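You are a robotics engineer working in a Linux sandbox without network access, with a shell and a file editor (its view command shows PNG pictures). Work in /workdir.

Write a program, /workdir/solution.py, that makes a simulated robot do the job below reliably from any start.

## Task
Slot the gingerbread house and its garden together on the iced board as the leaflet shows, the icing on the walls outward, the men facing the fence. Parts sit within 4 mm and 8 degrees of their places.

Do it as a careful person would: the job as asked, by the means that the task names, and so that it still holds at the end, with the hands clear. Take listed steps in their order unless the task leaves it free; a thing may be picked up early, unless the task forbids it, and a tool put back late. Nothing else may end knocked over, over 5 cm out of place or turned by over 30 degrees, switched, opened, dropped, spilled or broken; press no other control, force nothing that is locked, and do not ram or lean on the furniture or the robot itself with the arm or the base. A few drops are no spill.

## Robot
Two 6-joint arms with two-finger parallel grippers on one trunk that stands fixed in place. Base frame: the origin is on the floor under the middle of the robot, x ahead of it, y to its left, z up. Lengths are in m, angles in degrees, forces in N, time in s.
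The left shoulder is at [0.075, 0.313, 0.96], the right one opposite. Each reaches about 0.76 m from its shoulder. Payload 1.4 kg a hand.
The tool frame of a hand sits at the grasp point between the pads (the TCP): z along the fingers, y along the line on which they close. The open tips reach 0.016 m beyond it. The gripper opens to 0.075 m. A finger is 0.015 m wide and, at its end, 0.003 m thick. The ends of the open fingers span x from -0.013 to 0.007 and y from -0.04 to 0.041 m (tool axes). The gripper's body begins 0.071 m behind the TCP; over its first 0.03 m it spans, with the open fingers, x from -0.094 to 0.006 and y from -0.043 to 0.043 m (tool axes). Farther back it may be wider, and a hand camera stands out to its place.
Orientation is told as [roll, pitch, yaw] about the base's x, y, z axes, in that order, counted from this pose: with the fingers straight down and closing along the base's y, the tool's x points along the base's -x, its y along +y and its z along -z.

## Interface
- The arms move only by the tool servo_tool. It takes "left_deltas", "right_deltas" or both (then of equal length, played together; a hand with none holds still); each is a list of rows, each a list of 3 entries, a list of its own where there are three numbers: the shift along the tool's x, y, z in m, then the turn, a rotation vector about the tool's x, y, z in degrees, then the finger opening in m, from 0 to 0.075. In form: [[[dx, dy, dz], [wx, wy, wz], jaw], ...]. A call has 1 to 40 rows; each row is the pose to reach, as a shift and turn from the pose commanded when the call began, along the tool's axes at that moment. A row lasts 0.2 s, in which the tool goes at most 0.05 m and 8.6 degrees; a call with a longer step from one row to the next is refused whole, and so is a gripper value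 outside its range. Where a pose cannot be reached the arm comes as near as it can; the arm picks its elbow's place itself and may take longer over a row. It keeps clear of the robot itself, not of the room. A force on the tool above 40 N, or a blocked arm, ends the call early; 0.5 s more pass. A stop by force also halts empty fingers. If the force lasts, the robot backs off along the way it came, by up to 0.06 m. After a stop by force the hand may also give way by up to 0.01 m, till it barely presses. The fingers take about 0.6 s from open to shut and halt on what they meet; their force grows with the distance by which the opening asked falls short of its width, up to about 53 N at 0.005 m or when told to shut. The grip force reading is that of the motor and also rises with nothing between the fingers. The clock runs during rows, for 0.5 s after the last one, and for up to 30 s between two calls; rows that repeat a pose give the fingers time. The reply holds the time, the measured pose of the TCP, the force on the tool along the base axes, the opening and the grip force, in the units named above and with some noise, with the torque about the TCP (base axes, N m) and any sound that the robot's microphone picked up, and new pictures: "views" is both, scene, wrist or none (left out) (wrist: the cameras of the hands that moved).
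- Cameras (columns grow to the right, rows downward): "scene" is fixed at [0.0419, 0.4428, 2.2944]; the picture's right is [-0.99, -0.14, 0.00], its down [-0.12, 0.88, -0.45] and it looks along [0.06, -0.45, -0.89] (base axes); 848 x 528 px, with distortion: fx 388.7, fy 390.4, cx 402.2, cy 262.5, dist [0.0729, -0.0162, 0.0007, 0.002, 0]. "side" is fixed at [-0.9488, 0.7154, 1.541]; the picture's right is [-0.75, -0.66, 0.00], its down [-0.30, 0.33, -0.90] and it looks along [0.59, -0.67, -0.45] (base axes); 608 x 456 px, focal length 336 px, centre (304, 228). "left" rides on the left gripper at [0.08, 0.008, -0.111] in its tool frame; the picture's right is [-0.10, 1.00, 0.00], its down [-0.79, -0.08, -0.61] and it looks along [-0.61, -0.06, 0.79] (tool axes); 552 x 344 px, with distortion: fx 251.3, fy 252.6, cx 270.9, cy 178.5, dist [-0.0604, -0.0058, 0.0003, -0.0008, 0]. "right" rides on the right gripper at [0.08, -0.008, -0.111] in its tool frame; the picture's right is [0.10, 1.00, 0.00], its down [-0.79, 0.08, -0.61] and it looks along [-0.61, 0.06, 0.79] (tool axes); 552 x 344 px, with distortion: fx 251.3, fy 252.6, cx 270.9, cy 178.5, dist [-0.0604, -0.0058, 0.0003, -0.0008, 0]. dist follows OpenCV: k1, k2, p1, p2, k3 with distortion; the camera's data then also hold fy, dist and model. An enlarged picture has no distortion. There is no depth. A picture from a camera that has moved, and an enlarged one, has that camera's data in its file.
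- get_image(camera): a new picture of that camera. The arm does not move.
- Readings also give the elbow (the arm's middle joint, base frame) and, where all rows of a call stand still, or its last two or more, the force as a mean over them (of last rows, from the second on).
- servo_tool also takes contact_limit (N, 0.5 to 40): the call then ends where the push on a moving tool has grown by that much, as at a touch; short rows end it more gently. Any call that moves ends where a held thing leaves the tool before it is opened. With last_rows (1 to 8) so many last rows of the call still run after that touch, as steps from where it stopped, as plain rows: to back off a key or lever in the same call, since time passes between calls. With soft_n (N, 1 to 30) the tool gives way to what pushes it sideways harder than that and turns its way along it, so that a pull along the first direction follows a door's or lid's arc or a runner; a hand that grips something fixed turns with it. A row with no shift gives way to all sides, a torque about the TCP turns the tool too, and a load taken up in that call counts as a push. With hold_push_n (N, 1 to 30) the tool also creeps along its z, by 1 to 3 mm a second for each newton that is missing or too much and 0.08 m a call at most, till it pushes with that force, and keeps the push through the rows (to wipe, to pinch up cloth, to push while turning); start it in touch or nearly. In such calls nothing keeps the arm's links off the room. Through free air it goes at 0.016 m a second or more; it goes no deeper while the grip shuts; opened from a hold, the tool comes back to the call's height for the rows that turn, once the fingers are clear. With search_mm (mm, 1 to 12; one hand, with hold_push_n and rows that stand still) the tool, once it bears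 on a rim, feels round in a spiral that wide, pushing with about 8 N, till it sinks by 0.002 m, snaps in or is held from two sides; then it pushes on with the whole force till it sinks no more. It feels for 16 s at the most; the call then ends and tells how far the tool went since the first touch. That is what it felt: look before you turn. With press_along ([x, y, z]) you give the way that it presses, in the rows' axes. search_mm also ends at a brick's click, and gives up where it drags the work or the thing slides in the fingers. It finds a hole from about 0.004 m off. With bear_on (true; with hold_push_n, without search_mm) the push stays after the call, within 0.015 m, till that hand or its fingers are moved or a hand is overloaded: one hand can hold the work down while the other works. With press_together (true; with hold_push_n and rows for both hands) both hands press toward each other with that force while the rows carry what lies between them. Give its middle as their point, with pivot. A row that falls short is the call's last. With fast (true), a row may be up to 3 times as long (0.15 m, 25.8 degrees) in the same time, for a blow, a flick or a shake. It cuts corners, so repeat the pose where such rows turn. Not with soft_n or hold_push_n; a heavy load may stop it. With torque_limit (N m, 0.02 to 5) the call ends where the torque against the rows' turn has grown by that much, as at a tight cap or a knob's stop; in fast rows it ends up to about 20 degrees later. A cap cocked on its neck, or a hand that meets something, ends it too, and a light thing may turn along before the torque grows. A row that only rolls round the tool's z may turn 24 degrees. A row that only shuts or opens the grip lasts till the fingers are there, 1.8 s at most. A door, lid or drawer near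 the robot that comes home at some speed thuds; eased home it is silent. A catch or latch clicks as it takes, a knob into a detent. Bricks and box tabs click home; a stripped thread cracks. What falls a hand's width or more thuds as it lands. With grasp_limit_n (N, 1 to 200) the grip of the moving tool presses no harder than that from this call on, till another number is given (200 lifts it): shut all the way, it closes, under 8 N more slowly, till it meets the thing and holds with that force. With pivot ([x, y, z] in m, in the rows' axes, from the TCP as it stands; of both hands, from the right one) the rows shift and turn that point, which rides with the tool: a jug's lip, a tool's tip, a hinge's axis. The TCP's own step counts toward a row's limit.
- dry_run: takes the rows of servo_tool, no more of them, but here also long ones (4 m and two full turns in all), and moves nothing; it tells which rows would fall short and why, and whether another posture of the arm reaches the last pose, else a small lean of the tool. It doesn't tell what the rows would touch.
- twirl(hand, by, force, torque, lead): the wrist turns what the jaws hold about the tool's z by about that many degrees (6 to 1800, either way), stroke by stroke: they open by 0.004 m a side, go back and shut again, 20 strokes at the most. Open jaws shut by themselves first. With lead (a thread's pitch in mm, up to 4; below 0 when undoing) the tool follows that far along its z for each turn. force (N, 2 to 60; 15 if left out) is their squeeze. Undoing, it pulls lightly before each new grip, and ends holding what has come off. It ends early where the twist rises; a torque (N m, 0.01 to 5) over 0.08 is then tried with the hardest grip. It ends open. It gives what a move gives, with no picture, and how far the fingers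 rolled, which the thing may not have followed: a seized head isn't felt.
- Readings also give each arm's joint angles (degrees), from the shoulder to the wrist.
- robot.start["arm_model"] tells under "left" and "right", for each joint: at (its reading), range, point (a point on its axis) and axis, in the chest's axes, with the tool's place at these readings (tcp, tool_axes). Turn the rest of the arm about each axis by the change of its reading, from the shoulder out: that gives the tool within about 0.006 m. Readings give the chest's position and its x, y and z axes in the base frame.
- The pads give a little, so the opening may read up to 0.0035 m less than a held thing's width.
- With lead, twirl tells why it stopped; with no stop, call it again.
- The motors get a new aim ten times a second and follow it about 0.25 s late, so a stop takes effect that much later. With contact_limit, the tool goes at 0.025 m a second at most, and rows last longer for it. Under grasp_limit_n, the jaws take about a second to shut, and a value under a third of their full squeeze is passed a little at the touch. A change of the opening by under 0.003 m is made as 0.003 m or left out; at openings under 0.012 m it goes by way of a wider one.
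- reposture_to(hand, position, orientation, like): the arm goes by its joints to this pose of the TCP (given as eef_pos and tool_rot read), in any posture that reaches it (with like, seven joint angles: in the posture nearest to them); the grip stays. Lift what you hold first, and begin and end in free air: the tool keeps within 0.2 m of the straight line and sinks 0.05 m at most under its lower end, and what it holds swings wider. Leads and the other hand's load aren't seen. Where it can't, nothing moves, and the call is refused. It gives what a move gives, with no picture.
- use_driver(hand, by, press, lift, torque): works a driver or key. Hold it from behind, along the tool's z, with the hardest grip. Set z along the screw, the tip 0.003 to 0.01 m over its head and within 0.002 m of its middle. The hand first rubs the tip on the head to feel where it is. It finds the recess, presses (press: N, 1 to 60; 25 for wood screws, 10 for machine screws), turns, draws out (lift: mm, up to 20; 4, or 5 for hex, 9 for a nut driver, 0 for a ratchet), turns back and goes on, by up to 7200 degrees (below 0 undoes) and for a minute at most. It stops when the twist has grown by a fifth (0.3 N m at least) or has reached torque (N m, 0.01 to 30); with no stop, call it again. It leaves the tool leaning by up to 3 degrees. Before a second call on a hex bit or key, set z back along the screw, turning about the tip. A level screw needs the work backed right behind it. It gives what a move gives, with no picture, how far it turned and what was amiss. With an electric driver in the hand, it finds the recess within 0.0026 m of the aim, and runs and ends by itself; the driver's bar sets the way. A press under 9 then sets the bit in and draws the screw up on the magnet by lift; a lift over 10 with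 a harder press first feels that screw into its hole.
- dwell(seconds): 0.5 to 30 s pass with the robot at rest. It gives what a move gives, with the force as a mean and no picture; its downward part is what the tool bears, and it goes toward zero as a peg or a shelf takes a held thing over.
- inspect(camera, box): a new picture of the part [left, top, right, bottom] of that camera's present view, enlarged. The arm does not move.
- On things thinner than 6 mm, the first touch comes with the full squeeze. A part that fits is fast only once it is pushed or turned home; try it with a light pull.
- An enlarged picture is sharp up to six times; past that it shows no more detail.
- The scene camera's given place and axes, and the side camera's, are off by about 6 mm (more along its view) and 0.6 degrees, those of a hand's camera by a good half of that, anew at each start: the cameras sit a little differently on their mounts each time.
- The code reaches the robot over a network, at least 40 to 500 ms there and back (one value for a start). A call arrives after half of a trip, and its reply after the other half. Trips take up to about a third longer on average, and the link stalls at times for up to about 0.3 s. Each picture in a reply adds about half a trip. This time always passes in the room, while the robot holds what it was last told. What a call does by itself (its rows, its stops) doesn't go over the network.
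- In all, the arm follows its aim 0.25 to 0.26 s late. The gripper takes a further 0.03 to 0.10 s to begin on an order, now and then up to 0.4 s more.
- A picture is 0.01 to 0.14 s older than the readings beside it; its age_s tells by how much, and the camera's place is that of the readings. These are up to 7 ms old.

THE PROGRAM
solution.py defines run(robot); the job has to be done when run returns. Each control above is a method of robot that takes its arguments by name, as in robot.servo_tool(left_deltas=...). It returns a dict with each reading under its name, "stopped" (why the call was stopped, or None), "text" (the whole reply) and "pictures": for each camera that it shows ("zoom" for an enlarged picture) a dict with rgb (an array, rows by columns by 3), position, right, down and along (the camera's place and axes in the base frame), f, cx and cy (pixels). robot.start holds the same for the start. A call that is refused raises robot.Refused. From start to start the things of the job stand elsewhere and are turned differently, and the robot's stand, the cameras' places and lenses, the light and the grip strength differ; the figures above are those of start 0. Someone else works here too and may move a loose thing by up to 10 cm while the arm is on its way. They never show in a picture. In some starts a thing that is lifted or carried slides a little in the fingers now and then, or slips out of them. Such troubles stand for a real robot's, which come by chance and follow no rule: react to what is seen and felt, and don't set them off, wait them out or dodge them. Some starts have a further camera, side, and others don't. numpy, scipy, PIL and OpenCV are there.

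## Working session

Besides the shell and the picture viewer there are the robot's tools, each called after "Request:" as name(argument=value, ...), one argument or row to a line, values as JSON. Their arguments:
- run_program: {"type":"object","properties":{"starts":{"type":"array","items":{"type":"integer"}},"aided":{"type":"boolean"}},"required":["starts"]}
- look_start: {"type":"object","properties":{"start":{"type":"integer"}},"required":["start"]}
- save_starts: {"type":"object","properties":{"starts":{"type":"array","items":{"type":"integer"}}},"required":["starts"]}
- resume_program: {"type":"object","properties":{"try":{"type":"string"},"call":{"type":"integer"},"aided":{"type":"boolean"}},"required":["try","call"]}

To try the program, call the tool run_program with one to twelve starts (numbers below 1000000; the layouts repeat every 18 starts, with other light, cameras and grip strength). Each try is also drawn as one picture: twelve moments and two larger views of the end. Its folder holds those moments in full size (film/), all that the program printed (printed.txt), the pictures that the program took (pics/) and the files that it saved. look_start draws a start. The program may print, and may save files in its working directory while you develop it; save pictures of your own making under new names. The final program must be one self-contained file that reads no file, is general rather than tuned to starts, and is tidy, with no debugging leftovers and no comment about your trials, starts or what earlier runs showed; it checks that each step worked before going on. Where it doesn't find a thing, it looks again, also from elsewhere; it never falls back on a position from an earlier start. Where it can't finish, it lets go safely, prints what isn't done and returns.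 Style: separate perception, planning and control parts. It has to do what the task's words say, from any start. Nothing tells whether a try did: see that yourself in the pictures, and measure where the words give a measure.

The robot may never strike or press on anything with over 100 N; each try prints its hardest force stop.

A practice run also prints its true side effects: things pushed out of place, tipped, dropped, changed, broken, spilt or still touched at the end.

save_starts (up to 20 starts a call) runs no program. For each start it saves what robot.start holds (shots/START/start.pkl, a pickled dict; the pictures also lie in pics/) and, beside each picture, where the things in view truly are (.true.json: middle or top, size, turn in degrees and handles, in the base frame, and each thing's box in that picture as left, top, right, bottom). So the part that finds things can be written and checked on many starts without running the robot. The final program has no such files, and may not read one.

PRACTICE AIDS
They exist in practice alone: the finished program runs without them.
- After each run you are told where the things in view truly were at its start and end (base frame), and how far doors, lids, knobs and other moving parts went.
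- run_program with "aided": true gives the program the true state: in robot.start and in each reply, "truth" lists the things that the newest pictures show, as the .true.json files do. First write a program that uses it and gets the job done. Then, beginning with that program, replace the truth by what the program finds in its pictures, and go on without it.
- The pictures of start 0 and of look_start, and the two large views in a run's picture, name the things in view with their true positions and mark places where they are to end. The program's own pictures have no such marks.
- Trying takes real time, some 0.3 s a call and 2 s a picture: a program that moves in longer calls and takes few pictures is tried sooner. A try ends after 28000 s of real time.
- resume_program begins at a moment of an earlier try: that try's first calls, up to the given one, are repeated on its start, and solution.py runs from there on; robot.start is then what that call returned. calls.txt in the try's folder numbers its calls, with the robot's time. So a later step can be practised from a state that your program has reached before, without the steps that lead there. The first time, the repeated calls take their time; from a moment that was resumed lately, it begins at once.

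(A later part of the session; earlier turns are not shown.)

```bash
cd /workdir && cat src/d_world.py src/e_planning.py | tail -c +29001
```

```text
        poses = poses[self.room(apply(poses, hand[::12]), skip, avoid).min(1, initial=1) > TRAVEL_ROOM]
        joints, cameras = arm.solve(poses), poses @ arm.camera.local
        sight = unit(centre - cameras[:, :3, 3])

        def shown(targets):
            return lens.shows(lens.pixels(apply(np.linalg.inv(cameras), targets)), 15)
        seen = shown(points)
        score = 0.5 * np.abs(sight @ along) - 0.03 * np.abs(joints - arm.joints).sum(1) - (sight[:, 2] > -0.4)
        if backdrop is not None:
            score += 0.7 * rising(shown(apply(backdrop.world, backdrop.shape.sparse)).mean(1), 0.1, 0.6)
        for earlier in used:
            score -= 0.5 * rising(sight @ unit(centre - earlier), np.cos(25 * DEG), 1)
        blockers = [body for body in self.world.scene()
                    if body not in (arm.tool, other.load) and not isinstance(body, Slab)]
        order = np.argsort(-score - seen.mean(1))[:300]
        score = [score[k] + (seen[k] & ~hidden(cameras[k, :3, 3], points, blockers)).mean() for k in order]
        for k in order[np.argsort(score)[::-1]]:
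            if self.room(apply(poses[k], hand), skip, avoid).min() > TRAVEL_ROOM:
                return joints[k]
        raise Setback("there is no place to look from")

    def apart(self, arm, joints):
        """For an array of joint angles, about how much room there is between the arm and the other one."""
        def spine(side, joints):
            hand = apply(tool_pose(side, joints), np.array([[-44, 0, -130], [-44, 0, -80], [85, 0, -122]]) * MM)
            return np.concatenate([forearm(side, joints), hand], -2)
        other = next(each for each in self.world.arms.values() if each is not arm)
        offsets = spine(arm.side, joints)[:, :, None] - spine(other.side, other.joints)
        return np.linalg.norm(offsets, axis=-1).min((1, 2), initial=1) - 0.09

    @staticmethod
    def hand_points(arm):
        """Points over the gripper and over what it holds, in the tool's frame."""
        points = gripper_points(max(arm.jaw, arm.opening))[::2]
        if arm.load is None:
            return points
        return np.vstack([points, apply(arm.hold.local @ arm.load.local, arm.load.shape.sparse)])

    def route(self, arm, goal):
        """Joint angles, a set for each row, that lead to the goal over everything in the way."""
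        ends, points = np.array([arm.joints, goal]), self.hand_points(arm)
        skip = [arm.load, arm.tool]
        poses = tool_pose(arm.side, ends)
        at_ends = apply(poses, points)
        room_at_ends = self.room(at_ends, skip)
        inward = unit((ARM_BASE * [1, arm.side, 1] - poses[:, :3, 3]) * [1, 1, 0])
        detours = [(0, 0, 0), (4, 0, 0), (3, 5, 0), (9, 0, 0), (6, 0, 5), (12, 0, 3), (10, 0, 9)]
        best = -np.inf, None, False
        for pair in sorted(((a, b) for a in detours for b in detours), key=np.sum):
            up, back, near = np.array(pair).T[..., None] / 100
            over = arm.within_range(joint_angles(arm.side, shifted(poses, up * UP - back * poses[:, :3, 2] + near * inward)))
            path = self._rows(arm, [ends[0], *over, ends[1]])
            along = apply(tool_pose(arm.side, np.vstack([path, (path[1:] + path[:-1]) / 2])), points)
            room = self.room(along, skip)
            wanted = (room_at_ends[:, None] + 0.3 * np.linalg.norm(along - at_ends[:, None], axis=-1)).min(0)
            off_trunk = trunk_room(arm.side, np.vstack([ends, path]) - arm.offsets)
            slack = min((room - np.minimum(wanted, TRAVEL_ROOM)).min(), off_trunk.min() - min(*off_trunk[:2], 0.015))
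            if slack > best[0]:
                best = slack, path, room.min() > min(room_at_ends.min(), 0.004) - 0.002
            if slack > -0.002:
                break
        if not best[2]:
            raise Setback("there is no clear way")
        return best[1]

    @staticmethod
    def _rows(arm, corners):
        rows = []
        for start, end in zip(corners, corners[1:]):
            poses = tool_pose(arm.side, np.linspace(start, end, 9))
            steps = np.array([gap(A, B) for A, B in zip(poses, poses[1:])])
            count = 8 * max(np.linalg.norm(steps[:, :3], axis=1).max() / 0.03,
                            np.linalg.norm(steps[:, 3:], axis=1).max() / (6.5 * DEG))
            rows += list(np.linspace(start, end, int(count + 0.95) + 1)[1:])
        return np.array(rows + [corners[-1]])
```

```bash
cd /workdir && cat src/f_control.py
```

```text
# ======================================================================================
# Control
# ======================================================================================

FRICTION = np.array([0.38, 0.79, 0.9, 0.74, 0.65, 0.68]) * DEG
SAG = np.array([0, 0.11, 0.14, 0.04, 0, 0]) * DEG
BACKLASH = np.array([0.16, 0.07, 0.03, 0.08, 0.1, 0.1]) * DEG
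STIFFNESS = np.array([80, 80, 80, 10, 10, 10])
TOUCH_FORCE, SLAB_GRIP_FORCE = 7, 50


def friction(joints):
    """By how much each joint trails its command; the shoulder and the wrist do more so as they bear more."""
    upper_arm, hand = np.sin(joints[1]), np.sin(joints[1:4].sum())
    return FRICTION + np.array([0, 0.83 * upper_arm + 0.18 * hand, 0, 0.4 * hand, 0, 0]) * DEG


class Arm:
    """One arm. Goals are true poses of the tool; joint offsets, backlash and friction are allowed for here."""

    def __init__(self, robot, name):
        self.robot, self.name, self.side = robot, name, SIDES[name]
        self.tool = Body(name + " hand", GRIPPER)
        self.camera = Body("camera", None, CAMERA_MOUNTS[name], self.tool)
        self.hold = Body("hold", None, None, self.tool)
        self.offsets, self.residual = np.zeros(6), np.eye(4)
        self.play = np.zeros(6)
        self.lag = np.zeros((2, 6))
        self.motors = joint_angles(self.side, self._reported(robot.start))
        self.command, self.jaw, self.squeeze = None, WIDE_OPEN, TOUCH_FORCE
        self.load = self.way_out = None
        self.read(robot.start)

    @property
    def links(self):
        return self.motors - self.play

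    @property
    def joints(self):
        return self.links + self.offsets

    def _reported(self, reply):
        roll, pitch, yaw = np.array(reply[self.name + "_tool_rot"]) * DEG
        return pose(*reply[self.name + "_eef_pos"], yaw, pitch, roll) @ FINGERS_DOWN

    def _turn_motors(self, motors):
        self.play = np.clip(self.play + motors - self.motors, -BACKLASH, BACKLASH)
        self.motors = motors

    def read(self, reply):
        self._turn_motors(joint_angles(self.side, self._reported(reply)))
        self.opening = reply[self.name + "_grip_width"]
        self.reckon()

    def reckon(self):
        """Set the tool's pose from the joints and from what the last picture showed."""
        self.tool.local = tool_pose(self.side, self.joints) @ self.residual

    def correct(self, T):
        """A picture shows that the tool is at this pose."""
        self.residual = inverse(tool_pose(self.side, self.joints)) @ T
        self.reckon()

    def solve(self, T):
        """Joint angles for one pose of the tool or for an array of them."""
        return joint_angles(self.side, T @ inverse(self.residual))

    def margin(self, joints):
        """Degrees by which the joints keep off their stops, or as much as the hand's room from the trunk is worth."""
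        motors = joints - self.offsets
        return np.min([joint_margin(motors), joint_margin(joints) + 3, trunk_room(self.side, motors) * 650 - 4], axis=0)

    def within_range(self, joints):
        return np.clip(joints, *(JOINT_RANGE + [3 * DEG, -3 * DEG] + self.offsets[:, None]).T)

    def _take_command(self):
        """Rows count from the commanded pose, so make that known: command the pose at which the arm is."""
        self.command = self.motors - SAG
        T = tool_pose(self.side, self.command)
        angles = Rotation.from_matrix((T @ FINGERS_DOWN)[:3, :3]).as_euler("xyz", degrees=True)
        try:
            self.read(self.robot.reposture_to(hand=self.name, position=T[:3, 3].tolist(), orientation=angles.tolist()))
        except self.robot.Refused:
            pass

    def _send(self, commands):
        """Play joint commands, a row each, or more rows where a step is too long for one."""
        if self.command is None:
            self._take_command()
        rows = [self.command]
        for command in np.clip(commands, *(JOINT_RANGE + [0.5 * DEG, -0.5 * DEG]).T):
            step = gap(*tool_pose(self.side, np.array([rows[-1], command])))
            count = 1 + int(max(np.linalg.norm(step[:3]) / 0.044, np.linalg.norm(step[3:]) / (7.6 * DEG)))
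            rows += list(np.linspace(rows[-1], command, count + 1)[1:])
        for first in range(1, len(rows), 40):
            origin, *poses = tool_pose(self.side, np.array(rows[first - 1:first + 40]))
            deltas = [[step[:3].tolist(), (step[3:] / DEG).tolist(), self.jaw]
                      for step in (gap(origin, T) for T in poses)]
            reply = self.robot.servo_tool(**{self.name + "_deltas": deltas}, views="none", grasp_limit_n=self.squeeze)
            if reply["stopped"] or "short" in reply["text"]:
                self.command = None
                self.read(reply)
                raise Setback(f"the {self.name} arm stopped ({reply['stopped'] or 'it fell short'})")
        self.command = rows[-1]
        return reply

    def follow(self, path):
        """Pass through joint angles, a row each. Returns the way (-1 to 1) in which each joint turned last."""
        way, last, motors, commands = np.zeros(6), self.joints, [], []
        for joints in path:
            way = np.clip(way + (joints - last) / (0.1 * DEG), -1, 1)
            motors.append(joints - self.offsets + BACKLASH * way + self.play * (1 - np.abs(way)))
            band = friction(joints) + (self.lag[1] - self.lag[0]) / 2
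            commands.append(motors[-1] - SAG + self.lag.mean(0) + way * band)
            last = joints
        reply = self._send(commands + commands[-1:])
        for passed in motors[:-2]:
            self._turn_motors(passed)
        self.read(reply)
        return way

    def line(self, *goals, pace=0.012):
        """Go straight from goal to goal, `pace` metres in a row."""
        poses = [self.tool.world]
        for goal in goals:
            start = poses[-1]
            step = gap(start, goal)
            count = 1 + int(max(np.linalg.norm(step[:3]), np.linalg.norm(step[3:]) * 0.12) / pace)
            poses += [start @ from_step(step * k / count) for k in range(1, count + 1)]
        return self.follow(self.within_range(self.solve(np.array(poses[1:]))))

    def settle(self, goal, points, tolerance, tries=2):
        """In free air, bring points that ride on the tool to their places at `goal`, learning the joints' lag."""
        for _ in range(tries):
            if np.linalg.norm(apply(goal, points) - apply(self.tool.world, points), axis=1).max() < tolerance:
                break
            way = self.line(goal)
            short = np.clip(self.solve(goal) - self.joints, -0.4 * DEG, 0.4 * DEG)
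            self.lag = np.clip(self.lag + 0.25 * short * (way == [[-1], [1]]), -0.4 * DEG, 0.4 * DEG)

    def push(self, point, steps):
        """Pass through (pose, force, rows): at each pose, press on with the force at a point that rides on the tool."""
        path = [self.joints]
        for T, force, rows in steps:
            joints, local = self.solve(T), force @ T[:3, :3]
            bend = np.r_[local, np.cross(point, local)] @ jacobian(self.side, joints) / STIFFNESS
            path += list(np.linspace(path[-1], joints + bend, rows + 1)[1:])
        self.follow(self.within_range(np.array(path[1:])))

    def drag(self, poses):
        """Take something that slides on the table through poses of the tool, pulling harder where it trails."""
        pull, limit = np.zeros(3), np.array([18, 18, 2.5])
        for number, T in enumerate([*poses, *[poses[-1]] * 5]):
            goal = self.solve(T)
            slopes = (np.kron(np.eye(2), T[:3, :3]) @ jacobian(self.side, goal))[[0, 1, 5]]
            self.follow(np.linspace(self.joints, goal, 5)[1:] + pull @ slopes / STIFFNESS)
            behind = slopes @ (goal - self.joints)
            if (np.abs(behind) > [0.06, 0.06, 30 * DEG]).any():
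                raise Setback("it does not slide")
            if number >= len(poses) - 1 and (np.abs(behind) < [0.005, 0.005, 2 * DEG]).all():
                break
            pull = np.clip(pull + 0.9 * np.linalg.solve(slopes / STIFFNESS @ slopes.T, behind), -limit, limit)

    def pinch(self, width, squeeze):
        """Shut the fingers softly on something of this width, and only then squeeze it."""
        self.set_jaw(0)
        if not self.grips(width):
            raise Setback(f"the fingers shut to {self.opening / MM:.0f} mm instead of {width / MM:.0f}")
        self.squeeze = squeeze
        self.read(self._send([self.command]))

    def grips(self, width):
        return -0.0045 < self.opening - width < 0.002

    def back_out(self):
        """Leave a tight place by the way that was kept for it."""
        if self.way_out is not None:
            way_out, self.way_out = self.way_out, None
            self.line(way_out, pace=0.007)

    def rest(self):
        """Stand still, pushing on nothing."""
        self.read(self._send([self.motors - SAG]))

    def set_jaw(self, opening):
        self.rest()
        self.jaw, self.squeeze = float(min(opening, WIDE_OPEN)), TOUCH_FORCE
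        for _ in range(5):
            before = self.opening
            self.read(self._send([self.command]))
            if abs(self.opening - opening) < 0.002 or abs(self.opening - before) < 0.0005:
                break


class Seating:
    """Works a held part down into its place. Heights, shifts and forces are in the axes of that place."""

    PRESS, NUDGE = 1.6, 1.8

    def __init__(self, arm, part, slab, goal):
        self.arm, self.part, self.slab, self.goal = arm, part, slab, goal
        self.slant, self.aim = Slant(), np.zeros(3)

    @property
    def held(self):
        return self.arm.hold.local @ self.part.local

    def tool(self, height, shift=0.0, turn=(0, 0, 0), corner=np.zeros(3)):
        """The tool's pose with the part so high over its place, shifted, and turned about a corner."""
        moved = from_step(np.r_[corner + self.aim + shift + height * UP, turn]) @ pose(*-corner)
        return self.slab.world @ self.goal @ moved @ inverse(self.held)

    def slanted(self, slant, height, share=1.0):
        return self.tool(height, -slant.setbacks.sum(0), slant.turn * share, slant.corner)

    def start(self, height):
        return self.slanted(self.slant, height)

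    def offset(self):
        """How far the corner that goes first is from its place."""
        return apply(inverse(self.slab.world @ self.goal) @ self.part.world, self.slant.corner) - self.slant.corner

    def height(self):
        return self.offset()[2]

    def push(self, steps):
        axes = (self.slab.world @ self.goal)[:3, :3]
        self.arm.push(apply(self.held, self.slant.corner), [(T, axes @ force, rows) for T, force, rows in steps])

    def sink(self, level, slant, presses=()):
        """Go down step by step to a height. Returns False if the part sticks above it, also to a light press
        and to these harder ones."""
        step, forces, stage = max(0.0045, self.part.kind.entry / 6), (0, self.PRESS, *presses), 0
        while self.height() > level + 0.002:
            before, force = self.height(), forces[stage]
            height = max(before - (0.002 if force else step), level - 0.001)
            self.push([(self.slanted(slant, height), -force * UP, 2 if force <= self.PRESS else 4)])
            if before - self.height() > min(step, before - level) / 2:
                stage *= force > self.PRESS
            elif force == forces[-1]:
                return False
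            else:
                stage += 1
        return True

    def hover(self):
        """Hold the part, slanted, just over its opening. Returns whether it gets there."""
        height, (low, high) = self.part.kind.entry + 0.005, self.part.shape.box
        self.arm.line(self.start(max(height, self.height() - 0.008)), pace=0.008)
        if not self.sink(height + 0.002, self.slant):
            return False
        self.arm.settle(self.start(height), apply(self.held, box_points(low, [*high[:2], low[2]], 1)), 0.003)
        return True

    def enter(self):
        """Set the low corner into the opening, slide it up to the sides, and set the part upright."""
        slant, level = self.slant, self.part.kind.entry
        shift, down = -slant.setbacks.sum(0), -self.PRESS * UP
        steps = [(self.start(level - 0.002), 0 * UP, 3), (self.start(level - 0.002), down / 2, 1)]
        for way, setback in zip(slant.ways, slant.setbacks):
            shift = shift + setback + way * MM
            T = self.tool(level - 0.0025, shift, slant.turn, slant.corner)
            steps += [(T, self.NUDGE * way + down / 2, 4), (T, self.NUDGE * way + down / 2, 1),
                      (T, 0.3 * self.NUDGE * way + down, 2)]
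        upright = self.tool(level - 0.004, shift, corner=slant.corner)
        self.push(steps + [(upright, 0.3 * self.NUDGE * slant.ways.sum(0) + down, 4)])

    def allow_for_slide(self):
        """A part that meets something just above its opening has slid down in the fingers by so much.
        Returns False if it is too high for that."""
        above = self.height() - self.part.kind.entry
        if 0.003 < above < 0.016:
            down = -above * (self.slab.world @ self.goal)[:3, 2] @ self.arm.tool.world[:3, :3]
            self.arm.hold.local = shifted(self.arm.hold.local, down)
        return above < 0.016

    def work_home(self):
        """Bring the part in; where it sticks, lift it a little and try beside that spot. Returns if it is home."""
        kind, slides = self.part.kind, len(self.slant.ways) > 0
        for self.aim in kind.pecks:
            if self.height() < kind.entry - 0.009:
                self.arm.line(self.tool(self.height() + 0.006), pace=0.004)
            elif not (self.hover() or slides and self.allow_for_slide() and self.hover()):
                return False
            elif slides:
                self.enter()
            self.sink(0, Slant(), kind.presses if self.height() < kind.entry + 0.002 else ())
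            if self.height() < max(0.003, kind.entry / 5):
                return True
            if slides and not self.allow_for_slide():
                return False
        return False

    def set_straight(self, goal):
        """Bring the top of a part that is home to where it belongs, and with it the parts that it rests on."""
        self.goal, self.aim, self.slant = goal, np.zeros(3), Slant()
        height = self.height()
        for _ in range(3):
            if np.linalg.norm((self.tool(self.height()) - self.arm.tool.world)[:3, 3]) < 0.0013:
                break
            self.arm.line(self.tool(height), pace=0.003)
```

```bash
cd /workdir && cat src/g_job.py
```

```text
# ======================================================================================
# The job
# ======================================================================================

class Builder:
    def __init__(self, robot):
        self.arms = {name: Arm(robot, name) for name in SIDES}
        self.world = World(self.arms)
        self.eyes, self.planner = Eyes(robot, self.world), Planner(self.world)
        self.parked, self.attempts = set(), dict.fromkeys(self.world.parts, 0)

    # ---- moving about ----

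    def other(self, arm):
        return next(each for each in self.arms.values() if each is not arm)

    def move(self, arm, joints):
        self.parked.discard(arm)
        arm.back_out()
        arm.follow(self.planner.route(arm, arm.within_range(joints)))

    def park(self, arm):
        if arm not in self.parked:
            self.move(arm, arm.solve(pose(0.3, 0.42 * arm.side, ARM_BASE[2]) @ FINGERS_DOWN))
            self.parked.add(arm)

    def travel(self, arm, joints):
        """Take an arm to joint angles, once the other arm is out of its way."""
        self.park(self.other(arm))
        self.move(arm, joints)

    def recover(self):
        """After a setback: note what has left the fingers, open them if they hold no part, and back out."""
        for arm in self.arms.values():
            if arm.jaw == 0:
                arm.rest()
            if arm.load is not None and not arm.grips(arm.load.kind.width):
                self.lose(arm.load)
                arm.load = None
            if arm.load is None and arm.jaw == 0:
                arm.set_jaw(max(arm.opening + 0.006, 0.016))
            arm.back_out()

    @staticmethod
    def lose(part):
        """All that is known of a part now is where it was last."""
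        part.hang_on(None)
        part.found, part.seat, part.lost_at = False, None, part.middle

    def persist(self, what, step, tries):
        """Do a step, and after a setback do it again. Returns whether it has worked."""
        for number in range(tries + 1):
            try:
                if number:
                    self.recover()
                if number < tries:
                    step()
                    return True
            except Setback as setback:
                print(f"{what}: {setback}")
        return False

    # ---- finding things ----

    def look_for(self, arm, points, distance, found, tries=4, **wishes):
        """Look at points from one side after another, till `found()` is true of the picture."""
        used = []
        for _ in range(tries):
            self.park(self.other(arm))
            self.move(arm, self.planner.choose_view(arm, self.eyes.latest[arm], points, distance, used=used, **wishes))
            used.append(arm.camera.world[:3, 3])
            self.eyes.picture(arm)
            if found():
                return True
        return False

    def find_slab(self, arm, slab, reach=0.135, turn=36 * DEG):
        eyes, points = self.eyes, apply(slab.world, slab.shape.sparse)
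        if not self.look_for(arm, points, 0.36, lambda: (slab.found and eyes.track(arm, slab))
                             or eyes.find(arm, slab, reach, turn)):
            raise Setback(f"the {slab.name} is nowhere to be seen")

    def find_loose(self, part):
        """Find a part that lies about: where it was last, on or about its rack, or in front of the board."""
        arm, world, eyes = self.arms[part.hand], self.world, self.eyes
        rack = world.racks[part.hand]
        front = apply(rack.world, np.array([45 * arm.side, -170, 0]) * MM)
        between = np.mean([apply(each.world, np.array([0, -190, 0]) * MM) for each in world.racks.values()], axis=0)
        for centre in (front, between) if part.lost_at is None else (part.lost_at, front, between):
            centre = np.r_[centre[:2], world.floor(centre)]
            slab = min((each for each in world.slabs if each.found),
                       key=lambda each: each.shape.distance(apply(inverse(each.world), centre[None]))[0])

            def found():
                eyes.track(arm, slab)
                return eyes.find_loose(arm, part, centre, 0.19)
            if self.look_for(arm, centre + box_points((-0.12, -0.15, 0), (0.12, 0.15, 0), 0.04), 0.34, found, 2):
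                return
        raise Setback(f"the {part.name} is nowhere to be seen")

    def survey(self):
        world, eyes, board = self.world, self.eyes, self.world.board
        board.local = pose(0.43, 0, world.table + board.height)
        for arm in self.arms.values():
            eyes.calibrate(arm)
            if eyes.find(arm, board, *((0.06, 12 * DEG) if board.found else (0.18, np.pi))):
                eyes.balance_on_board(arm)
        for hand, arm in self.arms.items():
            self.find_slab(arm, board, 0.18, np.pi)
            eyes.balance_on_board(arm)
            rack = world.racks[hand]
            rack.local = pose(0.53, 0.35 * arm.side, world.table + rack.height, -90 * DEG)
            self.find_slab(arm, rack, 0.15)
            for part in world.parts:
                if part.hand == hand and part.lies:
                    if not eyes.find_loose(arm, part, apply(rack.world, np.array([45 * arm.side, -170, 0]) * MM), 0.19):
                        self.persist(part.name, lambda: self.find_loose(part), 2)
        world.note_extent()

    def approach(self, arm, slab, target, above):
        """Go to a height over the pose `target()` and look at the slab. Returns if that pose is still the same."""
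        before = target()
        self.travel(arm, arm.solve(shifted(before, UP * (above + 0.02))))
        if slab is not None and not self.eyes.locate(arm, slab):
            self.find_slab(arm, slab)
            self.travel(arm, arm.solve(shifted(target(), UP * (above + 0.02))))
        return np.abs(gap(before, target()) / spread(25, 8)).max() < 1

    @staticmethod
    def reach_in(arm, target, above, play):
        """Come down on a pose from straight above, with the finger tips within `play` of their way."""
        tips = np.array([[0, 0, 0.01]])
        arm.line(shifted(target, UP * above))
        arm.settle(shifted(target, UP * above), tips, play)
        arm.way_out = shifted(target, UP * above)
        for height in (above / 2, 0):
            arm.line(shifted(target, UP * height), pace=0.007)
            if arm.tool.world[2, 3] > target[2, 3] + height + 0.005:
                raise Setback("the fingers have met something")
        arm.settle(target, tips, 0.0018)

    # ---- sliding the board and the racks ----

    def slide(self, slab, way):
        """Pinch a slab and slide it along a way, or as far along it as one grip reaches."""
        for part in self.planner.in_the_way(slab, self.planner.stages(slab, way)):
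            self.persist(part.name, lambda: self.stow(part), 2)
        arm, grip, width, opening, count = self.planner.choose_handle(slab, self.planner.stages(slab, way))
        arm.jaw = opening
        if not self.approach(arm, slab, lambda: slab.world @ grip, 0.035):
            raise Setback(f"the {slab.name} has been moved")
        self.reach_in(arm, slab.world @ grip, 0.035, (opening - width) / 3)
        arm.pinch(width, SLAB_GRIP_FORCE if width > THICK * MM else 18)
        grip = inverse(slab.world) @ arm.tool.world
        try:
            arm.drag(self.planner.stages(slab, way)[1:count] @ grip)
        finally:
            now = arm.tool.world @ inverse(grip)
            slab.local = pose(*now[:2, 3], slab.world[2, 3], yaw_of(now))
            self.world.estimator.loosen(slab, 0.01, 4 * DEG)
        arm.set_jaw(opening)
        arm.way_out = shifted(arm.tool.world, UP * 0.055)
        arm.back_out()
        if not self.eyes.locate(arm, slab):
            self.find_slab(arm, slab)

    def arrange(self, slab, slack=0.022):
        """Slide a slab to where the arms reach all of it."""
        for _ in range(3):
            way = self.planner.working_place(slab, slack)
            if way is not None:
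                self.slide(slab, way)

    def restore(self, rack):
        """Slide a rack back to where it lay."""
        for _ in range(3):
            short = rack.lay_at[0, 3] - rack.world[0, 3]
            if short > 0.022:
                self.slide(rack, [shifted(rack.world, [short, 0, 0])])

    # ---- one part ----

    def grasp(self, arm, part, slab, place):
        """Pinch a part where it is, with a grip that suits a place on a slab. Returns that place as it suits."""
        eyes, kind = self.eyes, part.kind
        choice = self.planner.choose_grip(arm, part, slab.world @ place @ kind.turns)
        if choice is None:
            raise Setback("no grip reaches it")
        _, grip, goal, arm.jaw = choice
        goal, above = inverse(slab.world) @ goal, self.planner.reach_down(part)
        if not self.approach(arm, part.parent, lambda: part.world @ grip, above):
            raise Setback("it has been moved")
        if part.parent is None:
            eyes.picture(arm)
        if not (eyes.refit_loose(arm, part, part.world) if part.seat is None else eyes.refit_seated(arm, part)):
            if part.seat is None or not self.examine(part):
                self.lose(part)
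                raise Setback("it is not where it was")
            self.approach(arm, part.parent, lambda: part.world @ grip, above)
        target = part.world @ grip
        self.reach_in(arm, target, above, (arm.jaw - kind.width) / 4)
        arm.pinch(kind.width, kind.squeeze)
        off = gap(target, arm.tool.world) * [1, 0, 1, 0, 1, 0]
        lift = part.world[:3, 2] * (kind.rise + 0.01) if part.parent is self.world.board else UP * 0.045
        arm.load, arm.hold.local, part.seat = part, np.eye(4), None
        part.parent, part.local = arm.hold, inverse(grip @ from_step(off))
        arm.way_out = shifted(arm.tool.world, lift)
        return goal

    def watch(self, arm, part, later):
        """Bring the other hand's camera to where it sees the held part from the side, clear of the holding hand
        now and at a later pose. Returns that arm, or None if there is no such place."""
        watcher, points = self.other(arm), apply(part.world, part.shape.sparse[::3])
        try:
            watcher.jaw = WIDE_OPEN
            self.move(watcher, self.planner.choose_view(
                watcher, self.eyes.latest[watcher], points, 0.28, arm.tool.world[:3, 1],
                avoid=[Body("hand", GRIPPER, later)], backdrop=self.world.board))
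        except Setback:
            return None
        return watcher

    def align(self, arm, watcher, slab):
        if not self.eyes.align(arm, watcher, arm.load, slab):
            self.find_slab(self.other(arm), slab)
            raise Setback(f"the {slab.name} was out of sight")

    def bring_over(self, seating):
        """Bring a held part over its place, and see how it sits in the fingers. The other hand's camera sees that
        best: at the place itself if the part faces it there, or else on the way. Returns that arm if it stays."""
        arm, part, board = seating.arm, seating.part, self.world.board
        height = part.kind.rise + 0.008
        faces = seating.slab is board and abs(seating.tool(0)[1, 1]) > 0.7
        if not faces:
            self.travel(arm, self.planner.choose_showing(arm))
            self.align(arm, self.watch(arm, part, arm.tool.world), board)
        seating.slant = self.planner.choose_slant(seating, self.attempts[part])
        self.attempts[part] += 1
        self.travel(arm, arm.solve(seating.start(height)))
        watcher = self.watch(arm, part, seating.tool(0)) if faces else None
        self.align(arm, watcher, seating.slab)
        if np.linalg.norm(gap(arm.tool.world, seating.start(height))[:3]) > 0.03:
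            raise Setback(f"the {seating.slab.name} has been moved")
        return watcher

    def insert(self, arm, part, slab, goal):
        """Work a held part into a place on a slab and let go of it. Returns the arm that watches, if any."""
        seating = Seating(arm, part, slab, goal)
        watcher = self.bring_over(seating)
        if slab is self.world.board:
            seating.goal = shifted(goal, part.follows())
        arm.way_out = shifted(seating.start(part.kind.rise), UP * 0.005)
        if not seating.work_home():
            raise Setback("it does not go in")
        self.let_go(seating, goal)
        return watcher

    def let_go(self, seating, goal):
        arm, part = seating.arm, seating.part
        seating.set_straight(goal)
        arm.set_jaw(part.kind.width + RELEASE)
        arm.load, part.parent, part.local, part.seat = None, seating.slab, goal, goal
        arm.way_out = shifted(arm.tool.world, part.world[:3, 2] * (self.planner.reach_down(part) + 0.015))
        arm.back_out()

    def examine(self, part, watcher=None):
        """Look how a part sits in its seat: in the watching arm's latest picture, and from other sides unless
        that shows it sitting well. Returns whether it is there at all."""
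        eyes, arm, seen = self.eyes, self.arms[part.hand], []

        def sits(viewer):
            seen.append((eyes.examine(viewer, part), part.local))
            return seen[-1][0] > LIKELY and part.sits()
        if not (watcher is not None and sits(watcher)):
            if not self.look_for(arm, apply(part.world, part.shape.sparse[::3]), 0.24,
                                 lambda: eyes.track(arm, part.parent) and sits(arm), 2,
                                 along=part.world[:3, 2 if part.lies else 1], backdrop=part.parent):
                if not seen:
                    self.find_slab(arm, part.parent)
                    raise Setback(f"the {part.parent.name} was out of sight")
                score, part.local = max(seen, key=lambda each: each[0])
                return score > DOUBTFUL
        return True

    def verify(self, part, watcher=None):
        """See that a part is down in its seat, and set it straight if it leans or has shifted there."""
        for last in (False, False, True):
            if not self.examine(part, watcher):
                self.lose(part)
                raise Setback("it is not in its place")
            if not part.is_down():
                raise Setback("it is not down in its place")
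            if part.sits() or last:
                return
            arm, watcher = self.arms[part.hand], None
            goal = self.grasp(arm, part, self.world.board, part.seat)
            self.let_go(Seating(arm, part, self.world.board, goal), goal)

    def carry(self, part, slab, place):
        """Take a part, unless it is in the hand already, and put it in a place on a slab.
        Returns the arm that watches, if any."""
        arm = self.arms[part.hand]
        if arm.load is part:
            number = self.planner.choose_goal(arm, part, slab.world @ place @ part.kind.turns)
            if number is None:
                raise Setback("it has shifted too far in the fingers")
            goal = place @ part.kind.turns[number]
        else:
            if not part.found:
                self.find_loose(part)
            goal = self.grasp(arm, part, slab, place)
        return self.insert(arm, part, slab, goal)

    def stow(self, part):
        self.carry(part, self.world.racks[part.hand], part.home)
        if part.lies:
            part.seat = None

    def fit(self, part):
        """Put a part in its place on the board, and see that it and the parts under it stand straight."""
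        world, watcher = self.world, None
        if not (part.fitted and part.is_down()):
            for slab in (world.racks[part.hand], world.board) if self.arms[part.hand].load is None else ():
                self.persist(slab.name, lambda: self.arrange(slab, 0.04), 2)
            watcher = self.carry(part, world.board, part.goal)
        if watcher is not None and not self.eyes.locate(watcher, world.board):
            watcher = None
        self.verify(part, watcher)
        for support in part.rests_on if not part.lies else ():
            self.persist(support.name, lambda: self.verify(support, None if watcher in self.parked else watcher), 1)

    # ---- the whole ----

    def build(self):
        world = self.world
        self.survey()
        for slab in world.slabs[::-1]:
            self.persist(slab.name, lambda: self.arrange(slab), 5)
        for part in world.parts:
            if not self.persist(part.name, lambda: self.fit(part), 7):
                break
        for rack in world.racks.values():
            self.persist(rack.name, lambda: self.restore(rack), 3)
        for arm in self.arms.values():
            self.park(arm)


def run(robot):
    Builder(robot).build()
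```

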